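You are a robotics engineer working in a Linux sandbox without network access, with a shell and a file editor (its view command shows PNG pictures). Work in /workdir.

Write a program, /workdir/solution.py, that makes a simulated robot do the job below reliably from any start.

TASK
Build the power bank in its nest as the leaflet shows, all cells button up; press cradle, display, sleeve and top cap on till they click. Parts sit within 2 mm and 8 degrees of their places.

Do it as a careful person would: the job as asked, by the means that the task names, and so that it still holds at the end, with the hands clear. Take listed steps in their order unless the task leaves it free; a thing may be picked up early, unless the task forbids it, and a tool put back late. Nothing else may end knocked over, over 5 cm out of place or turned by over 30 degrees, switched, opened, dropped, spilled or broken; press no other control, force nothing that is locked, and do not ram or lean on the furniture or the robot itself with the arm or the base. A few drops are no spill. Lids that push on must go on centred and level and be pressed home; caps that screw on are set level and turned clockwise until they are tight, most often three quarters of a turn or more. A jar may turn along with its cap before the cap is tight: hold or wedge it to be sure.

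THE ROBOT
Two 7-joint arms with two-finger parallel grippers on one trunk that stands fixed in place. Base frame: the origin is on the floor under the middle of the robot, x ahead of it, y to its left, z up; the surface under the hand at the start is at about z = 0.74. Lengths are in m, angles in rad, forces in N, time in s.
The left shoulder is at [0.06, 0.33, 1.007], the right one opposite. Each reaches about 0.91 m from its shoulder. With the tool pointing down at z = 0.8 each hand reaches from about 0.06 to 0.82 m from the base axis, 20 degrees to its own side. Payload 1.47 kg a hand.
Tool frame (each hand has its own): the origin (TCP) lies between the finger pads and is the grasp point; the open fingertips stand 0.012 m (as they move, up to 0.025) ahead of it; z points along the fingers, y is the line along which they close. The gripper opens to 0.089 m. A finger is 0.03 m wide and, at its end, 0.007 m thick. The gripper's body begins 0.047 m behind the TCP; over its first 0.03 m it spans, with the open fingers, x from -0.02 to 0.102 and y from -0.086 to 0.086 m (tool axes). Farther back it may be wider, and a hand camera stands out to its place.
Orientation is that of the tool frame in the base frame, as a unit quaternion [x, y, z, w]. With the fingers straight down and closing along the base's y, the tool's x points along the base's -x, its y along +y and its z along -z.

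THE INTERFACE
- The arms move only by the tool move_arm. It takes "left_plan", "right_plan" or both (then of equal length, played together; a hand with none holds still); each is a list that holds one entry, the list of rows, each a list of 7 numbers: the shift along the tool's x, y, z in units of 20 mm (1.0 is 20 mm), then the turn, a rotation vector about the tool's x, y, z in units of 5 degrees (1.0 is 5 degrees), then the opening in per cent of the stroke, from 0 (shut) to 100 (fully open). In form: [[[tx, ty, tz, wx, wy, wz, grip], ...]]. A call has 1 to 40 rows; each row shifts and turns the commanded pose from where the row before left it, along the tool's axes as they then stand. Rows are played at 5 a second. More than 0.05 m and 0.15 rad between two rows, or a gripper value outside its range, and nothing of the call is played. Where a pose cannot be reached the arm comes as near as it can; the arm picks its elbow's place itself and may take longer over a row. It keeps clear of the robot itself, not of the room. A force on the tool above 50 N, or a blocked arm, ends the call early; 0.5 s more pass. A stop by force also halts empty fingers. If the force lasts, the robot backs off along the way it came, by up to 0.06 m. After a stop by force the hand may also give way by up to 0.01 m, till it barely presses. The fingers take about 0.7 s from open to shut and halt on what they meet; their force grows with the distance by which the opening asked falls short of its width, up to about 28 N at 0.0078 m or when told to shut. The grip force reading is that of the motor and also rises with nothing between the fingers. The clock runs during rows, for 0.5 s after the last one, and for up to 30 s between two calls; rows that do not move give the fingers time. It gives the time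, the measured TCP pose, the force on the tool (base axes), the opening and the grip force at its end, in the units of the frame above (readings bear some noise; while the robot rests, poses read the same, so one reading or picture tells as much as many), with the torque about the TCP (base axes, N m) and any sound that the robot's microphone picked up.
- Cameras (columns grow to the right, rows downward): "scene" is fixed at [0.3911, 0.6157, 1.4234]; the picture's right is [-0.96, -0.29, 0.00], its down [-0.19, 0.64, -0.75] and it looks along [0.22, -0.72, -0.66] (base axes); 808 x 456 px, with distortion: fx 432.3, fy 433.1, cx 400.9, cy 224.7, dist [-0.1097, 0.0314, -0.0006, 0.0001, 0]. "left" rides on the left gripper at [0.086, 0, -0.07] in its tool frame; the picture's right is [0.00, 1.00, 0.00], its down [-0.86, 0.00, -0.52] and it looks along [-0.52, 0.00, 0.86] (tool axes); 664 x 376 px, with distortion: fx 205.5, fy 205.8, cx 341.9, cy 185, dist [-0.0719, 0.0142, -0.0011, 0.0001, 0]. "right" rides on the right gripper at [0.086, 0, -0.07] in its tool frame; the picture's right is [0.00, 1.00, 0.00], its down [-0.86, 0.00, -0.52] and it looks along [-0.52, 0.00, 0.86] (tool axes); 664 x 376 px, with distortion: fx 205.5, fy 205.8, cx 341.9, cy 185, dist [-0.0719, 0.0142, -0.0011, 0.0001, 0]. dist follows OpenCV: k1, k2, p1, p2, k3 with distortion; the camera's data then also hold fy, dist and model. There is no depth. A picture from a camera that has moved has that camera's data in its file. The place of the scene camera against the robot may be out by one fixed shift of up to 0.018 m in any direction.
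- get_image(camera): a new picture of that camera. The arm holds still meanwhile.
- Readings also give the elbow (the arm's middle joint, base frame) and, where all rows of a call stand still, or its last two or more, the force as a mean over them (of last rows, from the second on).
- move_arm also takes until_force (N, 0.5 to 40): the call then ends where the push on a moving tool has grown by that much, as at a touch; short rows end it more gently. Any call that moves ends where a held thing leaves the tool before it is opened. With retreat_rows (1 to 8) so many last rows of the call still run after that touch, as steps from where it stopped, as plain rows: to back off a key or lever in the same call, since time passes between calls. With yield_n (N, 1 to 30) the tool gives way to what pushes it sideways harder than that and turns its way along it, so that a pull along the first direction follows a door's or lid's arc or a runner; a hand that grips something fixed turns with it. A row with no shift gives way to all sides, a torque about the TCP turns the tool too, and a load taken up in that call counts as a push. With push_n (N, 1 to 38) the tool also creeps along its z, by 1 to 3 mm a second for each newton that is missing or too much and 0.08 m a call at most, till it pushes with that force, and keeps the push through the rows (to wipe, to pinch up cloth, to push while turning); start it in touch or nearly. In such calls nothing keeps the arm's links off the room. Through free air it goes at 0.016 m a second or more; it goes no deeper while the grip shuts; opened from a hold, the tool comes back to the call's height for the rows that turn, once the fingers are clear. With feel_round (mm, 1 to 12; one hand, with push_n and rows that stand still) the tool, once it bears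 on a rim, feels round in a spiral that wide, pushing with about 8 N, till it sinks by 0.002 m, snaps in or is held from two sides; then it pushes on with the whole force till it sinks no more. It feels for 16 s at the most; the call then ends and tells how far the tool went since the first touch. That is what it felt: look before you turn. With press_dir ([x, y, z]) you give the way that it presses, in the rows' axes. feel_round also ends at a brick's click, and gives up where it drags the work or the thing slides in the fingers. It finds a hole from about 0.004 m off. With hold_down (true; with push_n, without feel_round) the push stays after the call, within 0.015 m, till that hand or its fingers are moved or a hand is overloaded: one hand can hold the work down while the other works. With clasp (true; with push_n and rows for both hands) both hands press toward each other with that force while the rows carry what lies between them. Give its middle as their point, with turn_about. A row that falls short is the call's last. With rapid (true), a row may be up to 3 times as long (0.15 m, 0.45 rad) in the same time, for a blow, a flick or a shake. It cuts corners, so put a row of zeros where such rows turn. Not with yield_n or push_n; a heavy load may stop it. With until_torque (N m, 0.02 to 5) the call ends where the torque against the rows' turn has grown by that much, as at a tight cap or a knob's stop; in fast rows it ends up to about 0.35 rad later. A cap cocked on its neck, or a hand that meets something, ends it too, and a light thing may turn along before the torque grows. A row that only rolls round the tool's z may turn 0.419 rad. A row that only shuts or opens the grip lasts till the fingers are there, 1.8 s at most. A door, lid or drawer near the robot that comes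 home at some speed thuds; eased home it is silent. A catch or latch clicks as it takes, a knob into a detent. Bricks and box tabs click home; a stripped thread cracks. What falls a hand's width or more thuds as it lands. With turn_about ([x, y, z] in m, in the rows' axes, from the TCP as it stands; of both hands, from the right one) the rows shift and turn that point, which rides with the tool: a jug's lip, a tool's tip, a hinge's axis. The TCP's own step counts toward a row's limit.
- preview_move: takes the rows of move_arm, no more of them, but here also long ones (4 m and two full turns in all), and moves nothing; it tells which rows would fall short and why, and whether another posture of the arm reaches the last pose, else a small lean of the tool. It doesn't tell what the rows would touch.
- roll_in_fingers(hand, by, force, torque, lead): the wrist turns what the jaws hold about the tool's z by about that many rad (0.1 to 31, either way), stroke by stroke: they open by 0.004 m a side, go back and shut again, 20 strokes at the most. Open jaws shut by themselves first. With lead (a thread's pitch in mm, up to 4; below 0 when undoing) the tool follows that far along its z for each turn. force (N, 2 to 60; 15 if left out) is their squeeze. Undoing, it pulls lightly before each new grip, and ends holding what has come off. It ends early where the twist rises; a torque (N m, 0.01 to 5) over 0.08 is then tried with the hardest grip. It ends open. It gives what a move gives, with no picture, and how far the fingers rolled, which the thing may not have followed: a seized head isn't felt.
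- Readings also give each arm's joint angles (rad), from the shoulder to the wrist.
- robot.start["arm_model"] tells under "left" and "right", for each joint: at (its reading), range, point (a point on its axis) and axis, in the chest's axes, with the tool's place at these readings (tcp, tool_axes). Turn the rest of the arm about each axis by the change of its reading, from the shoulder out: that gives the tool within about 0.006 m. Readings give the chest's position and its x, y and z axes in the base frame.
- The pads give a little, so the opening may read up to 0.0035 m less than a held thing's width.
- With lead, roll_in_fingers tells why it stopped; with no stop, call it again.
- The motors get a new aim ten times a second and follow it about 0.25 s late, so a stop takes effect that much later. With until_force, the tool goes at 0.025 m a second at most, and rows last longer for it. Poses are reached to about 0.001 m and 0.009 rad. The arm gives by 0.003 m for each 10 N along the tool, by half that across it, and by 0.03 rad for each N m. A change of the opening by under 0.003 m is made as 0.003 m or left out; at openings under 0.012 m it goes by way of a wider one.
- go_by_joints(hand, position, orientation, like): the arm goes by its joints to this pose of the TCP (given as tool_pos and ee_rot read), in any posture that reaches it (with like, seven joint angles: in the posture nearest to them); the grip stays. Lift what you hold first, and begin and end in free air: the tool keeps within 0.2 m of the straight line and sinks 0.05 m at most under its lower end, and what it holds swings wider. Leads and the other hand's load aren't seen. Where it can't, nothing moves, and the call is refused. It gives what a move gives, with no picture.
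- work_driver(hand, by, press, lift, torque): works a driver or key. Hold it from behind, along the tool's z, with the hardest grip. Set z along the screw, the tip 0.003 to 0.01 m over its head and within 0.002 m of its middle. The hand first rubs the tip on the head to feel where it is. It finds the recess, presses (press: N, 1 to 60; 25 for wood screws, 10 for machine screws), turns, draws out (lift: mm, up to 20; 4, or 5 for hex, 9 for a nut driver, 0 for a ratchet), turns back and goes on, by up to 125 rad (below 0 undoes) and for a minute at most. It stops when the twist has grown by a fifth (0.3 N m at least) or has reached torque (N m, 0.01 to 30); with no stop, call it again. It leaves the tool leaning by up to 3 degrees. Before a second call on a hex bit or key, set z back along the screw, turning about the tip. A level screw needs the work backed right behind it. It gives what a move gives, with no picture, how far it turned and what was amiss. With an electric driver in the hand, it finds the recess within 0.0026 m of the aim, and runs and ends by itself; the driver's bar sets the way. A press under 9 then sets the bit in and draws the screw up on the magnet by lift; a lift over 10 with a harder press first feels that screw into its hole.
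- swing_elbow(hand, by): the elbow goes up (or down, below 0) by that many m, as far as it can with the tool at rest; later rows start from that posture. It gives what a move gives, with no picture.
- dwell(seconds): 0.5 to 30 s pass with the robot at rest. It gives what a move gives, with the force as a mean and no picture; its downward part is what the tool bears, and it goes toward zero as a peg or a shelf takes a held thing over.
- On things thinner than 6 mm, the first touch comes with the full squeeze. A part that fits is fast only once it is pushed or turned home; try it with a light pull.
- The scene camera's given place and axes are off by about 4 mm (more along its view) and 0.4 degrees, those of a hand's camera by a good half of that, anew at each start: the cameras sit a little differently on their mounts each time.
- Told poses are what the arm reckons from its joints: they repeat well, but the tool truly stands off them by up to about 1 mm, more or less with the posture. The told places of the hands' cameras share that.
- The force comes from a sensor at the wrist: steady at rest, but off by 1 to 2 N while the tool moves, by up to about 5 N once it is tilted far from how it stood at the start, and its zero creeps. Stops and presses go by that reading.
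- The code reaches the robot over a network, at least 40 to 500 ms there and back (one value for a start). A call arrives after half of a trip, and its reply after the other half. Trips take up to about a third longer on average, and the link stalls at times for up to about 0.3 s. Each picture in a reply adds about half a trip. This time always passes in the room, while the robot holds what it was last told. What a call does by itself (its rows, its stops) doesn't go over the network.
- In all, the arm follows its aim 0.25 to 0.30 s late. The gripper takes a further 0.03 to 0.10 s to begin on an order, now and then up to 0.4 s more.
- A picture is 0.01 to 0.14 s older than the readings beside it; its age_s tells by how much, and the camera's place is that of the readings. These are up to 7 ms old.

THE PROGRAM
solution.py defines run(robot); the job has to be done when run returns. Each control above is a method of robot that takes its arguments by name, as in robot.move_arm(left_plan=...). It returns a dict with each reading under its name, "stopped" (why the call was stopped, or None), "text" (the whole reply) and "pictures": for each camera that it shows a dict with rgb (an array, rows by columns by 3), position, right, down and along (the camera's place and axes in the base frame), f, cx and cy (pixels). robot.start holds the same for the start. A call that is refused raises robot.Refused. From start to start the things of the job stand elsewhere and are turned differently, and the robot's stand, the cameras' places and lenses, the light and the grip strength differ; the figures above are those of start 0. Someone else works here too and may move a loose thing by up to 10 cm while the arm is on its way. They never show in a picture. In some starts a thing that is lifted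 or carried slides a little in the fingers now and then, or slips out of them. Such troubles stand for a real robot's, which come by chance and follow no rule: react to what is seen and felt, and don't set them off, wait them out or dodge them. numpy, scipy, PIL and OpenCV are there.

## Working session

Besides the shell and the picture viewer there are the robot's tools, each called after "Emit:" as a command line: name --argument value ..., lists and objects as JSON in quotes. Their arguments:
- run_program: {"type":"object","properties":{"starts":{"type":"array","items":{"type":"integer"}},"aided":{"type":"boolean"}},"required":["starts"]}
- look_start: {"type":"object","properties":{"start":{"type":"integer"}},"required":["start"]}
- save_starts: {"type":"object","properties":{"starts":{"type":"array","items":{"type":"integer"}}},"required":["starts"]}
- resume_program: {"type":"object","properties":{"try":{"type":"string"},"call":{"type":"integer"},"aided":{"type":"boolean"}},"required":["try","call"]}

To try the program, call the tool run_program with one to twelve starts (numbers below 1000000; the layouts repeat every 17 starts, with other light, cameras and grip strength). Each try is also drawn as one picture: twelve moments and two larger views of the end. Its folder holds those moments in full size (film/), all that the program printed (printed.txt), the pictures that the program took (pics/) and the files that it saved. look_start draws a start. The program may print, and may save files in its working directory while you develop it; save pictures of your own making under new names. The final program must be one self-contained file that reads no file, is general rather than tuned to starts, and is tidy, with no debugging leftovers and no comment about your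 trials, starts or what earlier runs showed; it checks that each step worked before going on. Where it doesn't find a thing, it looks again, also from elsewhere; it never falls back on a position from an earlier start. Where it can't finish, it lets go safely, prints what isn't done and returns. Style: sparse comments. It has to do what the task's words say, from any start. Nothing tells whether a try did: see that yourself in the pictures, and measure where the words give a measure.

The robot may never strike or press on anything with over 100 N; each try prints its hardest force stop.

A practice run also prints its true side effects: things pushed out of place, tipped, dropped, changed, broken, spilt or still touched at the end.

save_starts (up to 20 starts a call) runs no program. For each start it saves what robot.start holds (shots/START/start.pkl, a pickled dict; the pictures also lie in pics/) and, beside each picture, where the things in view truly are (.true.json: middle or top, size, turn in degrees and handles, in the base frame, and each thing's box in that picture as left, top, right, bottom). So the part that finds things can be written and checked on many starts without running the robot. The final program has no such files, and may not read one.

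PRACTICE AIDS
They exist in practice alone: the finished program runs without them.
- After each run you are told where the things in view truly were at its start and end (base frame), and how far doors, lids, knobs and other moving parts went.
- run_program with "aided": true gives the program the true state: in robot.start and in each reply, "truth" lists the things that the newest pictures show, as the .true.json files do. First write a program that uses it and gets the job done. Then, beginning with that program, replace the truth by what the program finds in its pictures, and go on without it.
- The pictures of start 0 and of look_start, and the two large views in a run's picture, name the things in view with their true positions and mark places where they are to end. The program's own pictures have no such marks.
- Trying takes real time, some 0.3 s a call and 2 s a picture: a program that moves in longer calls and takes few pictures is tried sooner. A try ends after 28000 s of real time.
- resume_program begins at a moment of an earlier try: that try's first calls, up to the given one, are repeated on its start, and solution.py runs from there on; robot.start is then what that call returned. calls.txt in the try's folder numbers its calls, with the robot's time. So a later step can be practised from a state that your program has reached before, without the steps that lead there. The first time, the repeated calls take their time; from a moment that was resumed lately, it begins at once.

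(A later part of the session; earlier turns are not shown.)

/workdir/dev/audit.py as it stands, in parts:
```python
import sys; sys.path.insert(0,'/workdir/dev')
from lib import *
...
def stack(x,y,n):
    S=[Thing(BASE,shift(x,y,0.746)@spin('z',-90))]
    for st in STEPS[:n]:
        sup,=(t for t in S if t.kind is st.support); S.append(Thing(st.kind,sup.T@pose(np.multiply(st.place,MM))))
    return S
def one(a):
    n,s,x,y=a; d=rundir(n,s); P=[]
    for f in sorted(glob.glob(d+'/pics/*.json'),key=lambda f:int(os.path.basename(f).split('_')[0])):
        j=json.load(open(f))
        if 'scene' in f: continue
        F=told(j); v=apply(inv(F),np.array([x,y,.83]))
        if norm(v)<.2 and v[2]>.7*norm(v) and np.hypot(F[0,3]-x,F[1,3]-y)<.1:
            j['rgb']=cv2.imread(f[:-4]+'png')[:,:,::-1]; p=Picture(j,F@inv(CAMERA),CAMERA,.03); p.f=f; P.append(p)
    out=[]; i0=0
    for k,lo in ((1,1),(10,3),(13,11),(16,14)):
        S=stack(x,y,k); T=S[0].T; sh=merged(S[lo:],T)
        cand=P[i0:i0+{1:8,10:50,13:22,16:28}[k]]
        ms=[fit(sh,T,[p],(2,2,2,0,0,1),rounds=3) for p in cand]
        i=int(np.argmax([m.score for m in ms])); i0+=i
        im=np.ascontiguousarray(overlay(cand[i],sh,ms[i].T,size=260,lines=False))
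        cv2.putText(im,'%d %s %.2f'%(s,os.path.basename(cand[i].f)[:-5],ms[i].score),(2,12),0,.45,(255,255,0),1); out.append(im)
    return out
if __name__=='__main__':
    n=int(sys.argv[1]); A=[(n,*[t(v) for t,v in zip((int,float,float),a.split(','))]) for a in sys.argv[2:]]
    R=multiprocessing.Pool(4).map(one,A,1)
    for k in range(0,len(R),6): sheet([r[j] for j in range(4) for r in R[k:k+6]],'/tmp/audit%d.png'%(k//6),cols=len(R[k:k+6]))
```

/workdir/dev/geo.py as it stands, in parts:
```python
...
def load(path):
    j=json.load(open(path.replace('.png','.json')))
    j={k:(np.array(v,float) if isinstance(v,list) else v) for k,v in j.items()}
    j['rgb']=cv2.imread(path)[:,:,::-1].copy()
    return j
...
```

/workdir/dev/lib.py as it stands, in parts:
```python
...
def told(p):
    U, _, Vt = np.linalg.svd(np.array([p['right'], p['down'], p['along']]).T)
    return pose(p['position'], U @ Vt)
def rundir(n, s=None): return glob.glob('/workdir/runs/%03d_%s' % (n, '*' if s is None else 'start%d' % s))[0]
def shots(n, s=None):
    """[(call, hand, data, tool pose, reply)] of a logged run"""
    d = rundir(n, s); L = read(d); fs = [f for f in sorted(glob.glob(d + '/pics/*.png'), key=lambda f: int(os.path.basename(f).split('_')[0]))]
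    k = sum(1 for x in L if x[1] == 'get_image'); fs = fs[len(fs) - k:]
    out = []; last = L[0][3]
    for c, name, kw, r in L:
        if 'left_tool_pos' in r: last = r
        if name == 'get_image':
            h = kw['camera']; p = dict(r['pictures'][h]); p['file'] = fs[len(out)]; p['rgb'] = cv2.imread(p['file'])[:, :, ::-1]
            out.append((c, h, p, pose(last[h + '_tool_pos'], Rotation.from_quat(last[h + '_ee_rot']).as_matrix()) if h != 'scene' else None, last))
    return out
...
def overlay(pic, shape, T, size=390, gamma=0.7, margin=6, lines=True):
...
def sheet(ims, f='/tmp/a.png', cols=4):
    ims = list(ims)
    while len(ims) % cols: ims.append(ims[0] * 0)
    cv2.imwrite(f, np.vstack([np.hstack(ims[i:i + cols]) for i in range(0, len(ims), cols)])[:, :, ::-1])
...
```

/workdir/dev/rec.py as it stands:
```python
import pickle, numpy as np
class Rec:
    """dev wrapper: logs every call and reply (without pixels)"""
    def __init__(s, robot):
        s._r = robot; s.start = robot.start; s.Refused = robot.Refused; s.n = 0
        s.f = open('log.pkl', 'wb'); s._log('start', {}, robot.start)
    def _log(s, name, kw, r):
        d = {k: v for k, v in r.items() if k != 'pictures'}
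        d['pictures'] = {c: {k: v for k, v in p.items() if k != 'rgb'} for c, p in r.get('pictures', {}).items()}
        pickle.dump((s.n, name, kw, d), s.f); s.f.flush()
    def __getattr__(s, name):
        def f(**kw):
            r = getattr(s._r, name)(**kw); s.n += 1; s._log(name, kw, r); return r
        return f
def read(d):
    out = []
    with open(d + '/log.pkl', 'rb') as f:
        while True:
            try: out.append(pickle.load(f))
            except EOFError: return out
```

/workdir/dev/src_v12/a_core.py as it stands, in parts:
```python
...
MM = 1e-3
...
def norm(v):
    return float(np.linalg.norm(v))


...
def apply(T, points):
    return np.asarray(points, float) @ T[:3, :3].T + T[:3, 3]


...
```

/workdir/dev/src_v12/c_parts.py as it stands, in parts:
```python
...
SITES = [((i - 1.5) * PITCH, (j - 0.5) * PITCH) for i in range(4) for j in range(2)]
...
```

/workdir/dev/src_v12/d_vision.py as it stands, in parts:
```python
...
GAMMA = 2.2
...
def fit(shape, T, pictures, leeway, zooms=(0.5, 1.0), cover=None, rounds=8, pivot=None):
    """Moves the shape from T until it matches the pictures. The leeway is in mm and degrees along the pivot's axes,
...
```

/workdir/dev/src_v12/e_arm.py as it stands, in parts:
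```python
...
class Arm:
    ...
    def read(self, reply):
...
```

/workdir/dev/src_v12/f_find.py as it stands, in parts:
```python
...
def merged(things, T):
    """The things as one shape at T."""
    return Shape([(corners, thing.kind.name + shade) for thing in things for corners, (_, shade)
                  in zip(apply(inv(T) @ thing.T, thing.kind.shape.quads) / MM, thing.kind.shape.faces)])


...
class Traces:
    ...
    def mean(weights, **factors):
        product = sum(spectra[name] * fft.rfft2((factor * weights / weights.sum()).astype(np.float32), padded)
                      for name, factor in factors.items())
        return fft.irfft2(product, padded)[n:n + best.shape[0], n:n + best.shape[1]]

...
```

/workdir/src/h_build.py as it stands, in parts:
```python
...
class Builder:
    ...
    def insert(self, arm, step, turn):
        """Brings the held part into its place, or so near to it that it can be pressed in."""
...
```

View /tmp/audit0.png

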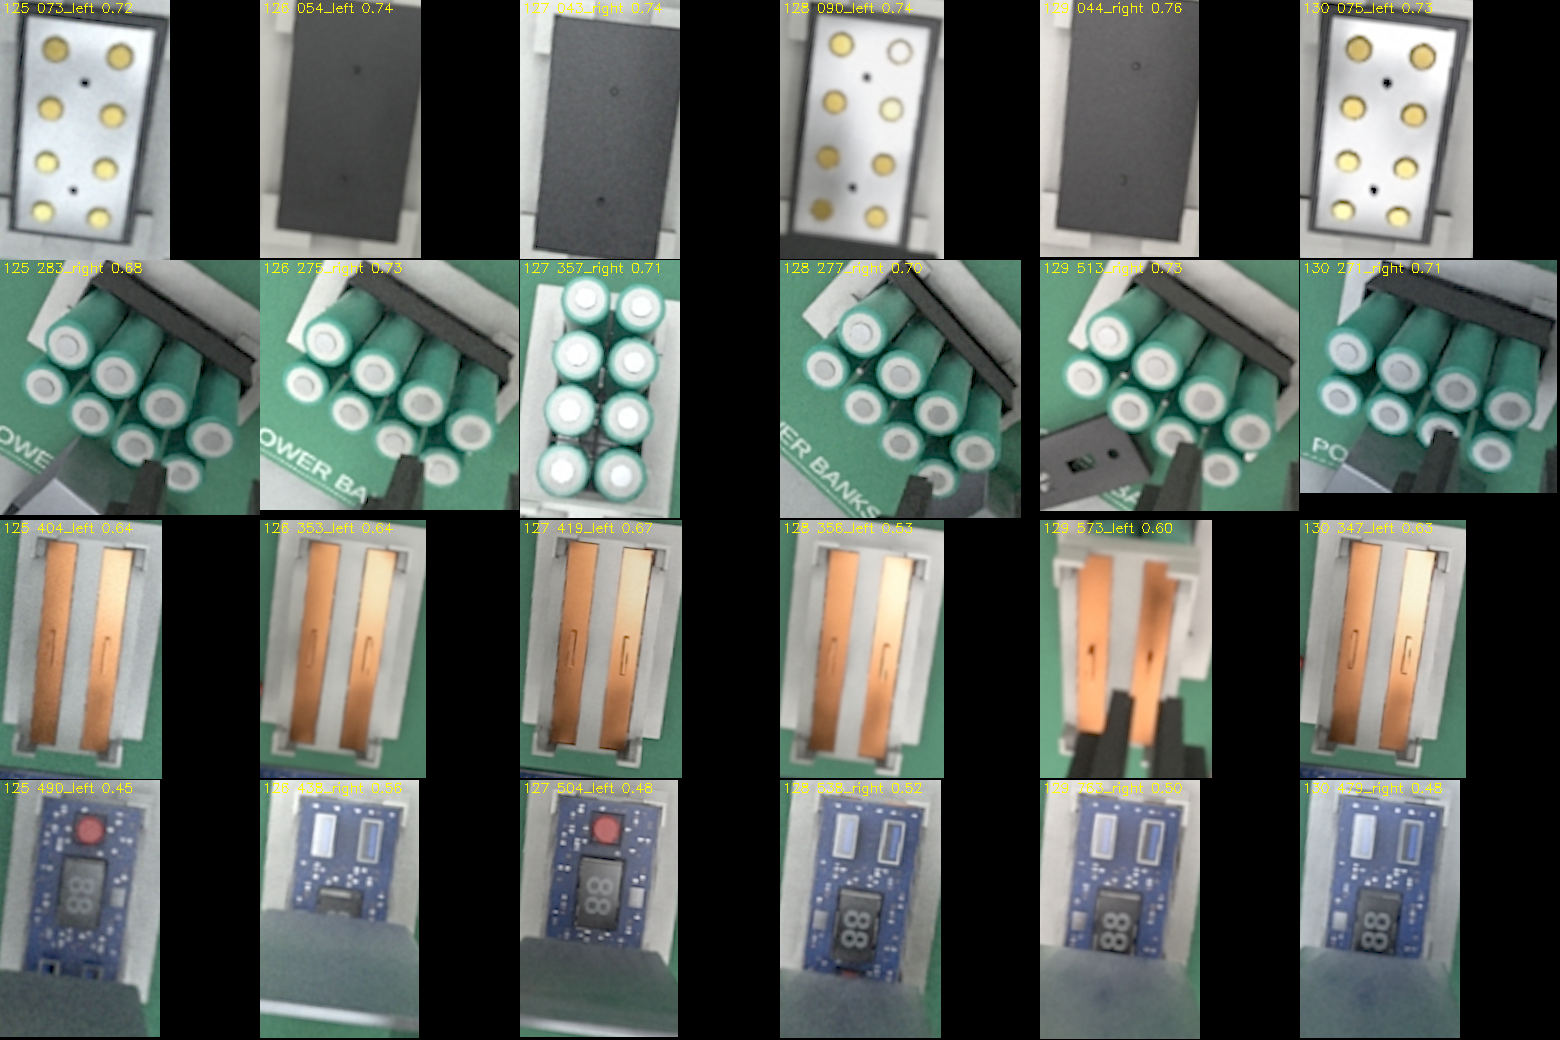

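View /tmp/audit1.png

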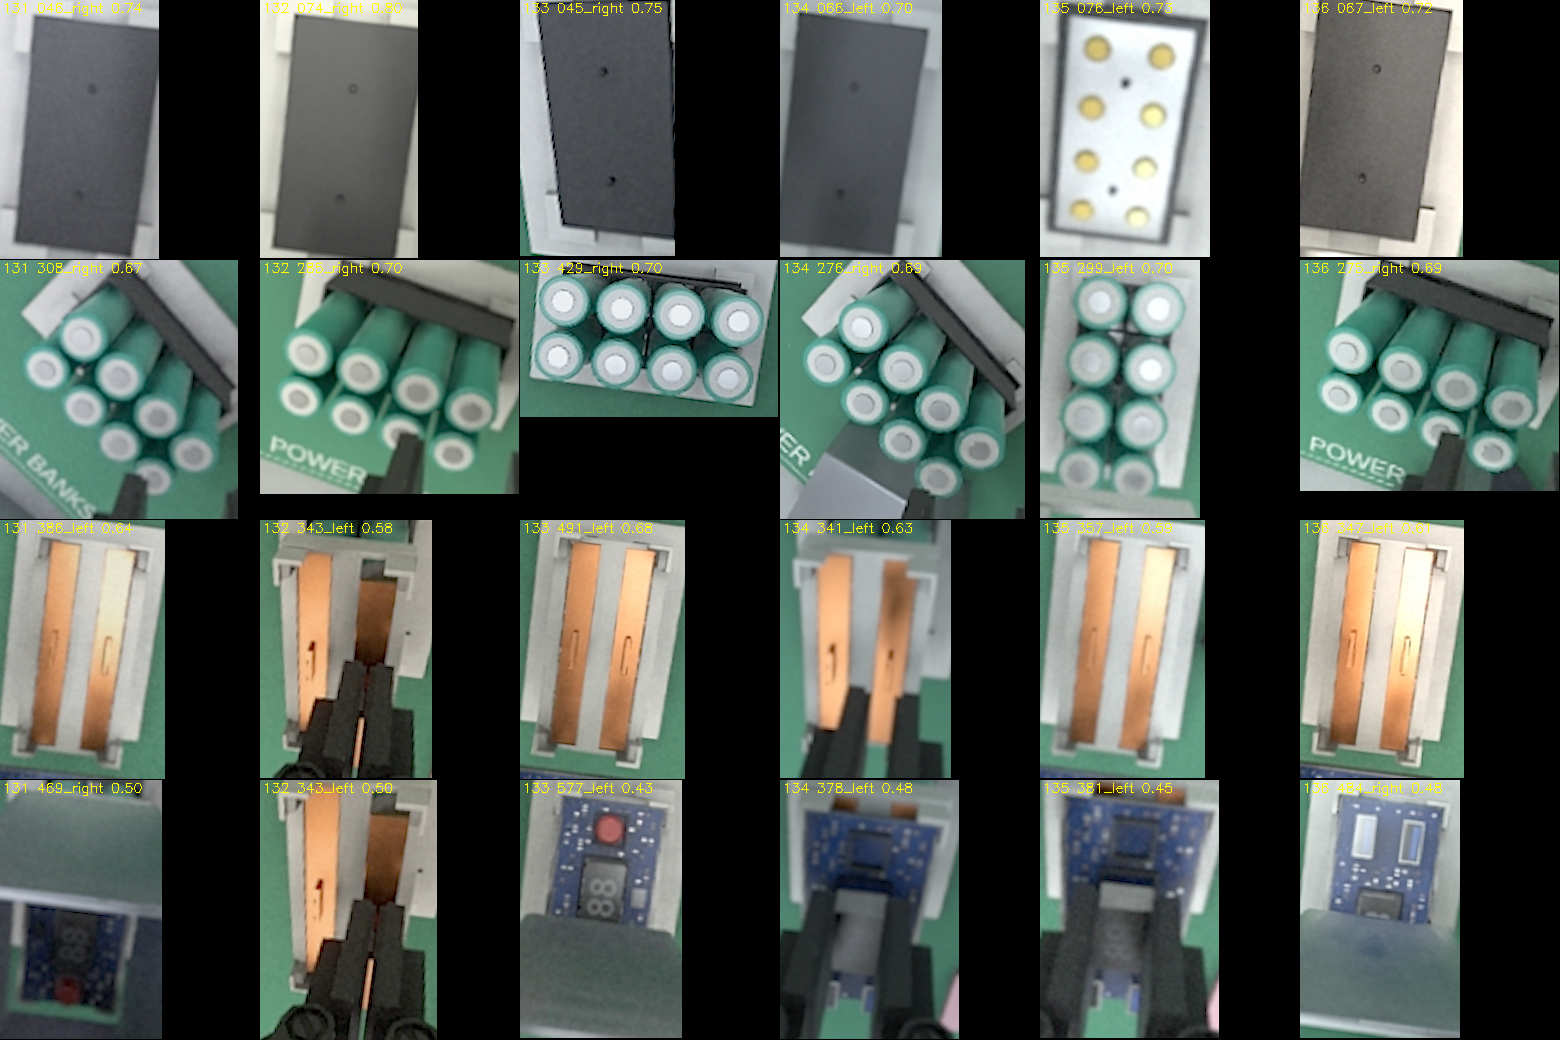

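```bash
cd /workdir; python3 - <<'E'
s=open('dev/audit.py').read()
i=s.index("    out=[]; i0=0"); j=s.index("    return out")
s=s[:i]+'''    out=[]; S=stack(x,y,18); T=S[0].T
    def colour(p,pts):
        v=apply(inv(p.frame),np.array(pts)); uv=(v[:,:2]/v[:,2:]*p.focal+p.centre).round().astype(int).clip(0,(663,375))
        return 255*(p.light[uv[:,1],uv[:,0]]/255)**(1/GAMMA)
    at=lambda pts:apply(T,np.array(pts)*MM)
    gold=lambda p:np.sort((colour(p,at([(a,b,11.8) for a,b in SITES]))@(1,0,-1)))[2:].mean()
    cells=lambda p:np.sort(colour(p,at([(a,b,77.5) for a,b in SITES])).min(1))[1]+np.sort(colour(p,at([(a+8.3,b,77) for a,b in SITES]))@(-1,1,0))[3]
    bars=lambda p:np.sort(colour(p,at([(a,b,79) for a in (-33,-20,20,33) for b in (-10,10)]))@(1,0,-1))[0]
    red=lambda p:colour(p,[S[16].top])[0]@(1,-.5,-.5)+.5*min(np.sort(colour(p,at([(a,b,87.2) for a in (-30,0,15,30) for b in (-14,14)]))@(-1,0,1))[1],25)
    i1=int(np.argmax([gold(p) for p in P[:25]])); i3=int(np.argmax([bars(p) for p in P])); i4=int(np.argmax([red(p) for p in P]))
    i2=i1+int(np.argmax([fit(merged(S[3:11],T),T,[p],(2,2,2,0,0,1),rounds=2).score if k>i3-i1-22 else 0 for k,p in enumerate(P[i1:i3])]))
    for i,sh in ((i1,S[1:2]),(i2,S[3:11]),(i3,S[11:14]),(i4,S[14:17]),(len(P)-1,S[18:])):
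        im=np.ascontiguousarray(overlay(P[i],merged(sh,T),T,size=210,lines=False))
        cv2.putText(im,'%d %s'%(s,os.path.basename(P[i].f)[:-5]),(2,12),0,.45,(255,255,0),1); out.append(im)
'''+s[j:]
s=s.replace('range(4) for r','range(5) for r').replace('Pool(4)','Pool(2)')
open('dev/audit.py','w').write(s)
E
time python3 dev/audit.py 55 125,.57,.065 126,.57,.065 127,.62,-.035 128,.57,-.035 129,.568,.014 130,.57,-.035 131,.57,.015 132,.62,-.085 133,.57,-.035 134,.57,.065 135,.62,.065 136,.62,-.035
```

```text
real	0m11.427s
user	0m20.901s
sys	0m0.811s
```

View /tmp/audit0.png

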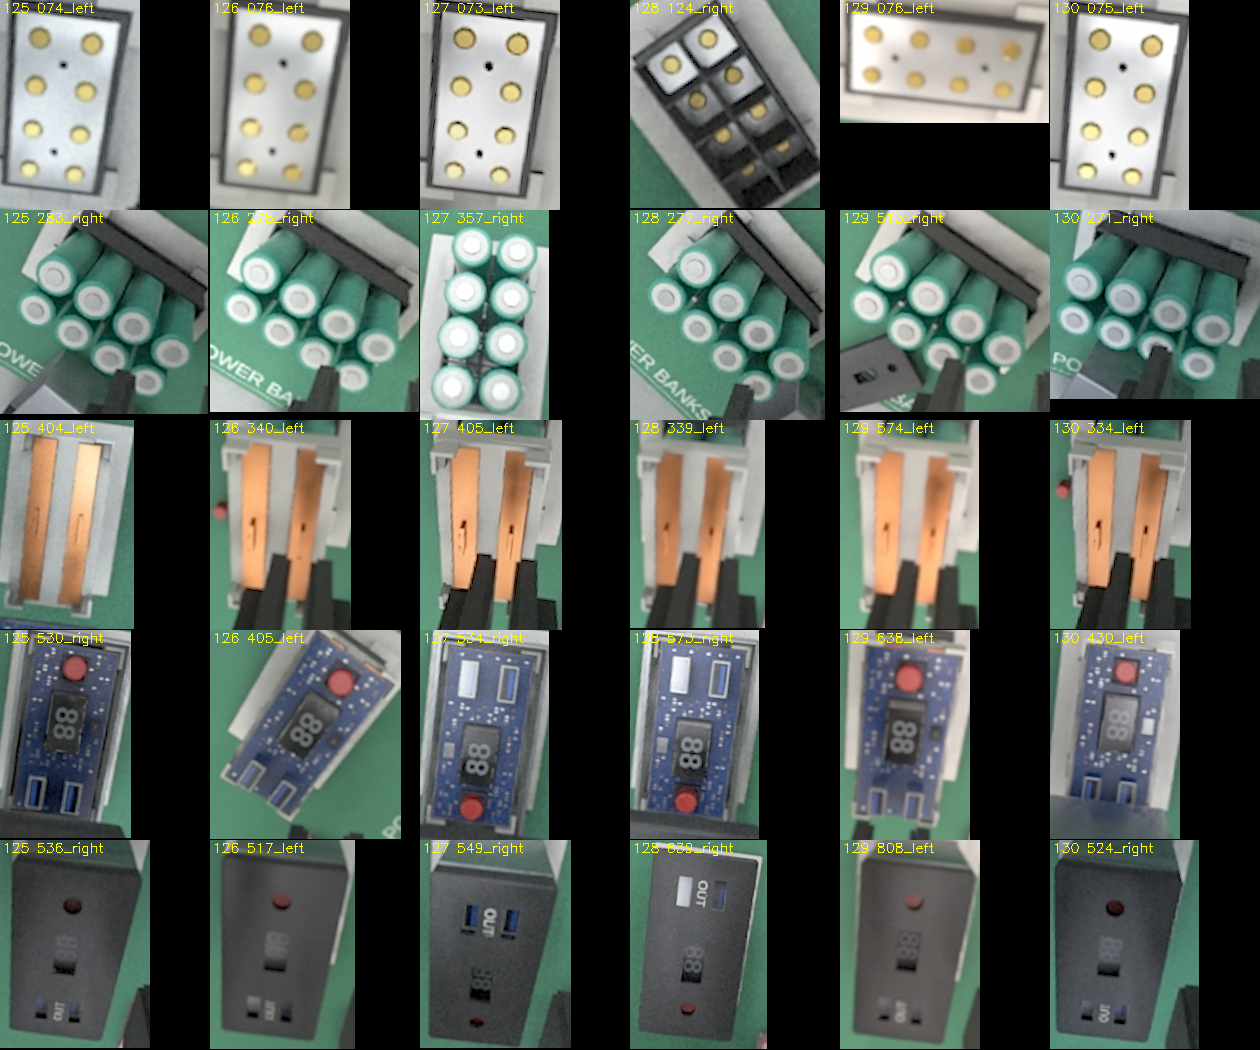

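View /tmp/audit1.png

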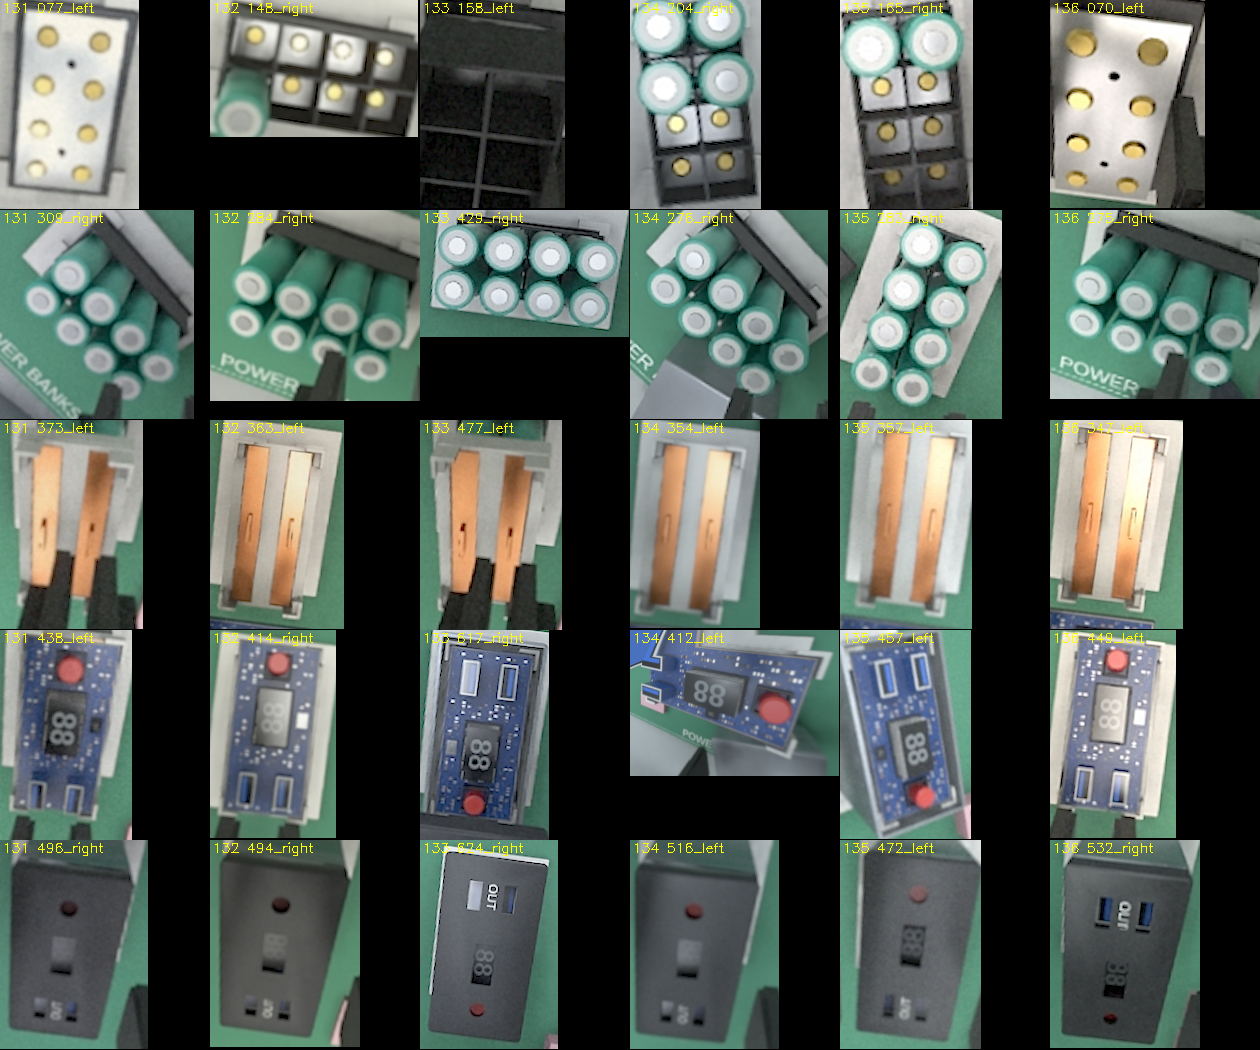

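```bash
cd /workdir; cat > /tmp/m.py <<'E'
import sys; sys.path.insert(0,'/workdir/dev')
from lib import *
def show(n,s,lo,hi,k,near=None):
    fs=[f for f in sorted(glob.glob(rundir(n,s)+'/pics/*.png'),key=lambda f:int(os.path.basename(f).split('_')[0])) if lo<=int(os.path.basename(f).split('_')[0])<=hi]
    if near: fs=[f for f in fs if norm(np.array(json.load(open(f[:-3]+'json'))['position'])-near[:3])<near[3]]
    print(s,[os.path.basename(f)[:-4] for f in fs]); out=[]
    for f in fs[k]:
        im=np.ascontiguousarray(cv2.imread(f)[40:340,180:500,::-1]); cv2.putText(im,'%d %s'%(s,os.path.basename(f)[:-4]),(2,14),0,.5,(255,255,0),1); out.append(im)
    return out
if __name__=='__main__':
    ims=show(55,133,135,185,slice(0,5),(.57,-.035,.9,.13))+show(55,128,560,640,slice(-5,None),(.57,-.035,.95,.13))+show(55,129,640,700,slice(0,10))
    sheet(ims,cols=5)
E
python3 /tmp/m.py
```

```text
133 ['135_right', '138_right', '139_right', '145_left', '147_left', '156_left', '158_left', '172_left', '181_left', '183_left']
128 ['565_right', '573_right', '579_right', '580_right', '583_right', '595_right', '613_left', '614_left', '616_left', '621_right', '623_right', '625_right', '630_right', '635_right', '636_right', '639_right']
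129 ['643_right', '645_right', '647_right', '654_right', '657_right', '660_right', '663_right', '669_left', '672_left', '675_left', '678_left', '683_right', '686_right', '690_right', '692_right', '694_right']
```

View /tmp/a.png

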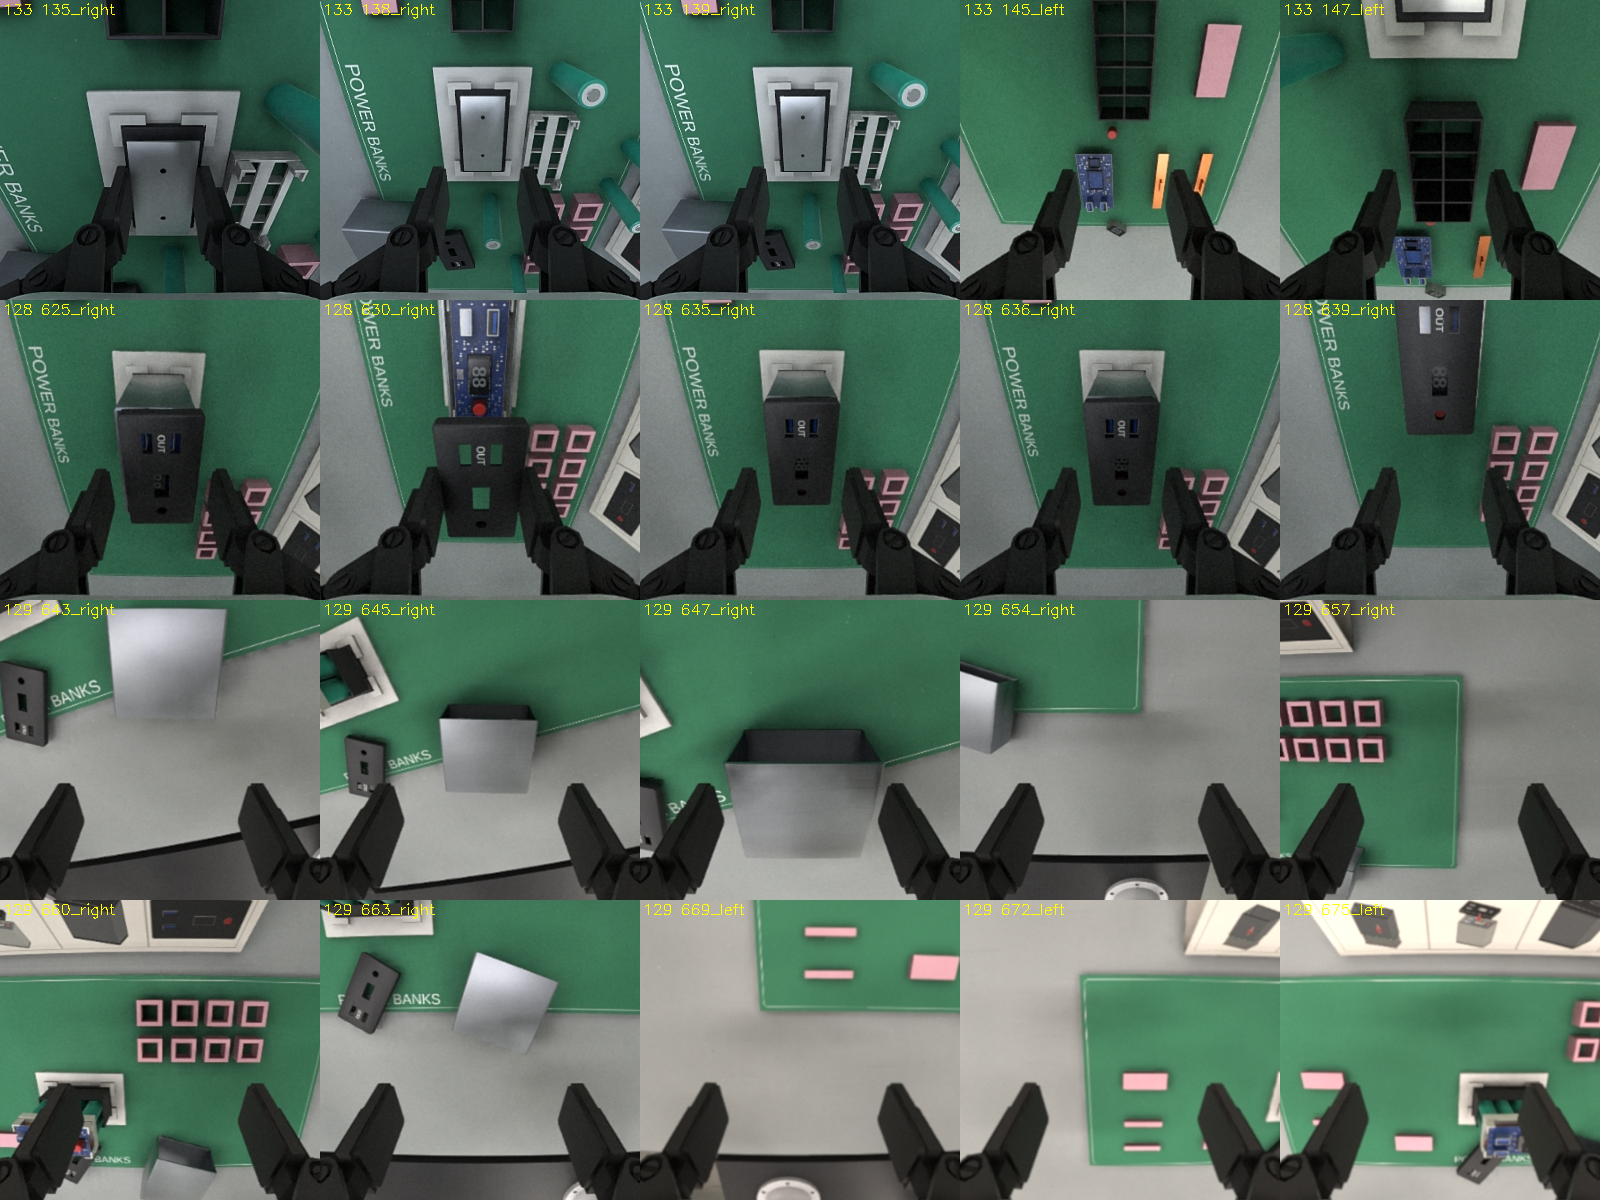

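```bash
cd /workdir; cat > /tmp/m2.py <<'E'
import sys; sys.path.insert(0,'/tmp')
from m import *
ims=show(55,133,48,134,slice(0,0))
E
python3 /tmp/m2.py; sed -n 1,162p src/c_parts.py | grep -n -i "plate" ; grep -n "def plate_faces" -A12 src/c_parts.py; sed -n 150,162p src/c_parts.py; sed -n 165,249p src/d_vision.py
```

```text
133 ['049_right', '053_right', '059_left', '063_left', '067_left', '069_left', '078_left', '081_left', '085_left', '088_left', '094_right', '098_right', '101_right', '104_right', '110_left', '114_left', '120_right', '122_right', '125_right', '132_right']
30:def plate_faces():
31:    faces = prism(oblong(0, 0, 39.5, 19.2), 0, 1.55, 'plate')
149:PLATE = Kind('contact plate', plate_faces(), 'pale', 0.7, 7, 180, 0.55, 25)
160:          for kind in (PLATE, BAR, BOARD)}
30:def plate_faces():
31-    faces = prism(oblong(0, 0, 39.5, 19.2), 0, 1.55, 'plate')
32-    for x, y in SITES:
33-        faces += prism(circle(x, y, 4.37), 1.55, 3.5, 'pad', facets=1)
34-    for x in (-PITCH, PITCH):
35-        faces += lid(circle(x, 0, 1.7, 10), 1.57, 'eye')
36-    return faces
37-
38-
39-def cradle_faces():
40-    return grille(41.45, 21.1, [(x, y, 9.56, 9.56) for x, y in SITES], 0, 28, 'cradle', 'pocket')
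41-
42-
CRADLE = Kind('cradle', cradle_faces(), 'black', 0.75, 28, 180, 0.5, 5, (UPRIGHT, ON_SIDE[:1], ON_END[:1]))
CELL = Kind('cell', cell_faces(), 'teal', 0.9, 9, 0, 0.36, 9, count=8)
SPACER = Kind('spacer', spacer_faces(), 'pale', 0.5, 10, 180, 0.6, 20, TUMBLES)
BAR = Kind('contact bar', bar_faces(), 'warm', 0.8, 7, 180, 0.55, 30, count=2)
BOARD = Kind('charging board', board_faces(), 'blue', 0.7, 7, 360, 0.4, 25)
DISPLAY = Kind('display', display_faces(), 'grey', 0.8, 10, 180, 0.35, 24, TUMBLES)
BUTTON = Kind('button', button_faces(), 'red', 0.6, 8, 0, 0.5, 35, (UPRIGHT, ON_SIDE[:1]))
SLEEVE = Kind('sleeve', sleeve_faces(), 'grey', 0.9, 82, 180, 0.5, 7, (ON_SIDE[:1], UPRIGHT, ON_END[:1]))
CAP = Kind('top cap', cap_faces(), 'dark', 0.8, 13, 360, 0.45, 20, TUMBLES[:3])
STANDS = {kind: Kind('stand', prism(oblong(0, 0, *kind.size[:2] / MM * 0.35), -STAND / MM, 0, 'stand'))
          for kind in (PLATE, BAR, BOARD)}
LOOK_ALIKES = {CELL: FLIPPED, SPACER: FLIPPED, BOARD: [spin('z', 180)], DISPLAY: FLIPPED + ON_SIDE, CAP: HALF_TURNS,
               BUTTON: [spin('z', yaw) @ spin('y', 90) for yaw in range(0, 180, 45)], SLEEVE: [spin('y', 90)]}

        basis, goal = edges(soft[..., :-1]), edges(goal)
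        weight, misfit = np.ones((len(goal), 1), np.float32), np.zeros(used.shape, np.float32)
        for _ in range(2):
            gram = basis.T @ (basis * weight) + 0.002 * np.eye(len(present))
            tints = np.linalg.solve(gram, basis.T @ (goal * weight) + 0.002 * image[body & clear].mean(0))
            residual = goal - basis @ tints.astype(np.float32)
            misfit[used] = (residual ** 2).sum(1)
            local = blur(misfit, 2.0)[used]
            weight = (1 / (1 + local / (6 * np.median(local) + 18)))[:, None].astype(np.float32)
        paint[present] += tints[:, None, None].astype(np.float32)
        change = edges(blur(self.sensitivity(shade, near, paint, self.view @ T), 0.6)).reshape(-1, 6, 3)
        gram = basis.T @ (basis * weight) + 0.002 * np.eye(len(present))
        hessian, gradient = np.zeros((6, 6)), np.zeros(6)
        for c in range(3):
            part = change[..., c] - basis @ np.linalg.solve(gram, basis.T @ (change[..., c] * weight))
            hessian += part.T @ (part * weight)
            gradient += (part * weight).T @ residual[:, c]
        variance = 100 * ((weight * residual ** 2).sum() / weight.sum() + 1)
        colours = np.zeros((n, 3))
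        colours[present] = 255 * ((tints @ inv(VIVID)).clip(0) / 255) ** (1 / GAMMA)
        plain = (edges(image - image[used].mean(0)) ** 2).sum(1)
        rim = (clear & body & grow(~body, 1))[used]
        inner = (clear & ~grow(~body, 1)).astype(np.float32)[..., None] + 1e-4
        step = np.linalg.norm((blur(image * inner, 1.2) / blur(inner, 1.2) - paint[n])[used] * gain, axis=1)
        return dict(outline=step[rim], beside=self.image[used & ~grow(body, 1)], colours=colours, area=area,
                    hessian=hessian / variance, gradient=gradient / variance,
                    left=np.sqrt(misfit[used] + 4).sum(), whole=np.sqrt(plain + 4).sum())


class Match:
    """A shape's pose in some pictures, with the share of their edges that it explains."""

    def __init__(self, shape, T, results):
        self.shape, self.T, self.results = shape, T, results
        self.score = 1 - sum(r['left'] for r in results) / sum(r['whole'] for r in results) if results else 0.0
        self.contrast = np.percentile(np.concatenate([[0]] + [r['outline'] for r in results]), 20)
        # Only a cell's button end is grey, and only the display's face has digits.
        self.reversed = (self.greyness('ring') < 0.72 or self.greyness('foot') > 0.75
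                         or np.mean(self.colour('digit') - self.colour('screen')) < 2.5)
        self.score -= 0.08 * self.reversed
        # The button is red all over, and nothing else is.
        if results and shape is BUTTON.shape:
            flank, beside = self.colour('button:0'), np.concatenate([r['beside'] for r in results])
            spill = (beside[:, 0] > 3 * beside[:, 1:].max(1) + 0.5).sum() / sum(r['area'].sum() for r in results)
            self.score -= 0.15 * (flank[0] < 0.85 * flank.max()) + min(spill, 0.2)

    def colour(self, shade):
        picked = np.array([name == shade for name in self.shape.shades])
        area = sum(r['area'][picked].sum() for r in self.results)
        total = sum((r['area'][picked] @ r['colours'][picked] for r in self.results), np.zeros(3))
        return total / (area if area > 60 else np.nan)

    def greyness(self, shade):
        return self.colour(shade).min() / (self.colour(shade).max() + 1)


def best_of(matches):
    return max(matches, key=lambda match: match.score)


def fit(shape, T, pictures, leeway, zooms=(0.5, 1.0), cover=None, rounds=8, pivot=None):
    """Moves the shape from T until it matches the pictures. The leeway is in mm and degrees along the pivot's axes,
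    or else along the room's axes at the shape's middle."""
    M = inv(pose(apply(T, shape.middle)) if pivot is None else pivot) @ T
    lever = np.block([[M[:3, :3], np.cross(M[:3, 3], M[:3, :3].T).T], [np.zeros((3, 3)), M[:3, :3]]])
    lever /= (np.maximum(leeway, 1e-3) * UNITS)[:, None]
    stiffness, start, results = lever.T @ lever, T, []
    reach = norm(shape.high - shape.low) / 2
    for zoom in zooms:
        windows = [Window(picture, shape, T, zoom, cover=cover) for picture in pictures]
        before = np.zeros(6)
        for _ in range(rounds):
            results = [r for r in (window.compare(shape, T, zoom >= 1) for window in windows) if r]
            if not results:
                break
            away = inv(start) @ T
            hessian = sum(r['hessian'] for r in results) + stiffness
            step = np.linalg.solve(hessian, sum(r['gradient'] for r in results)
                                   - stiffness @ np.r_[away[:3, 3], rotvec(away)])
            same_way = step @ hessian @ before > 0.5 * np.sqrt((step @ hessian @ step) * (before @ hessian @ before))
            T, before = T @ twist(step * (1.8 if same_way else 1.0)), step
            if norm(step[:3]) + reach * norm(step[3:]) < 0.04 * MM / zoom ** 3:
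                break
    return Match(shape, T, results)
```

```bash
cd /workdir; cat > /tmp/m2.py <<'E'
import sys; sys.path.insert(0,'/tmp')
from m import *
ims=show(55,133,59,69,slice(0,4))+show(55,133,101,134,slice(0,8))
sheet(ims,cols=4)
E
python3 /tmp/m2.py; sed -n 1,66p src/f_find.py; sed -n 128,148p src/c_parts.py
```

```text
133 ['059_left', '063_left', '067_left', '069_left']
133 ['101_right', '104_right', '110_left', '114_left', '120_right', '122_right', '125_right', '132_right']


# ---------------------------------------------------------------- finding things

GRID = 2 * MM
AREA = np.dstack(np.meshgrid(np.arange(0.2, 0.88, GRID), np.arange(-0.56, 0.56, GRID)))
RAYS = np.dstack([*np.meshgrid(np.arange(-450, 450), np.arange(-250, 250)), np.full((500, 900), 200)]) / 800


def ramp(value, zero, one):
    return np.clip((value - zero) / (one - zero), 0, 1)


def tones(colours):
    """How much each pixel looks like the named materials; the colours are balanced on the green mat."""
    total = colours.clip(0).sum(-1) + 0.03
    r, g, b = np.moveaxis((colours.clip(0) + 0.01) / total[..., None], -1, 0)
    glow, grey = np.log(total), ramp(np.maximum(np.maximum(r, g), b), 0.48, 0.41)
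    return dict(mat=ramp(g, 0.45, 0.5), teal=ramp((b - r) / g, 0.34, 0.42) * ramp(g - b, 0.05, 0.12),
                red=ramp(r - g, 0.2, 0.4) * ramp(b, 0.27, 0.22), warm=ramp(r - b, 0.08, 0.2) * ramp(g - b, 0.02, 0.07),
                pink=ramp(r - g, 0.08, 0.16) * ramp(b - g, -0.02, 0.02), blue=ramp(b, 0.42, 0.5), grey=grey,
                pale=grey * ramp(glow, 0.6, 1.2), dark=grey * ramp(glow, 0.6, 0.1),
                black=ramp(g, 0.5, 0.44) * ramp(glow, -0.8, -1.4), dim=ramp(glow, -0.4, -0.8), glow=glow, green=4 * g)


class Thing:
    def __init__(self, kind, T):
        self.kind, self.T, self.lost, self.stuck, self.score = kind, T, False, 0, 0.0

    @property
    def middle(self):
        return apply(self.T, self.kind.shape.middle)

    @property
    def top(self):
        return np.r_[self.middle[:2], apply(self.T, self.kind.shape.corners)[:, 2].max()]

    def turn_over(self):
        self.T = self.kind.turned(self.T, spin('y', 180))

    def take_after(self, poses):
        """A thing that looks the same on its head is taken to have kept the end up that it had in the first pose."""
        if self.kind in (CRADLE, BUTTON, SLEEVE) and self.T[:3, 2] @ (UP / 2 + sum(T[:3, 2] for T in poses[:1])) < 0:
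            self.turn_over()


@functools.cache
def dots(kind):
    """Points spread over a kind's faces."""
    points = []
    for a, b, c, d in kind.shape.quads:
        u, v = (np.linspace(0, 1, min(int(norm(side) / (1.5 * MM)) + 2, 90)) for side in (b - a, d - a))
        u, v = u[:, None, None], v[:, None]
        points.append(((1 - v) * (a + u * (b - a)) + v * (d + u * (c - d))).reshape(-1, 3))
    points = np.concatenate(points)
    points = points[np.argsort(-np.abs(points - kind.shape.middle).sum(1))]
    return points[np.unique(np.round(points / (3.5 * MM)), axis=0, return_index=True)[1]]


def dots_of(things):
    return np.concatenate([np.zeros((0, 3))] + [apply(thing.T, dots(thing.kind)) for thing in things])


def quads_of(things):
    return np.concatenate([np.zeros((0, 4, 3))] + [apply(thing.T, thing.kind.shape.quads) for thing in things])

    the turn that leaves it looking the same, `good` the score that tells it from others and `contrast` the least
    step in colour round its outline."""

    def __init__(self, name, faces, tone='', share=1, level=0, period=180, good=1, contrast=1, rests=(UPRIGHT,),
                 count=1):
        self.name, self.shape, self.tone, self.share, self.level = name, Shape(faces), tone, share, level * MM
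        self.period, self.good, self.contrast, self.rests, self.count = period, good, contrast, rests, count
        self.size = self.shape.high - self.shape.low
        self.small = self.size.max() < 0.03

    def turned(self, T, turn):
        return T @ pose(self.shape.middle) @ turn @ pose(-self.shape.middle)

    def unrolled(self, T):
        """A round thing's pose with its y axis level."""
        return T if self.period else T @ spin('z', np.degrees(np.arctan2(T[2, 1], T[2, 0])))


BASE, LEAFLET = Kind('base', base_faces()), Kind('leaflet', leaflet_faces())
NEST = Kind('nest', nest_faces(), 'grey', 0.9, 3.5, 180, 0.6)
RACK = Kind('rack', rack_faces(), 'pink', 0.4, 20, 180, 0.6)
```

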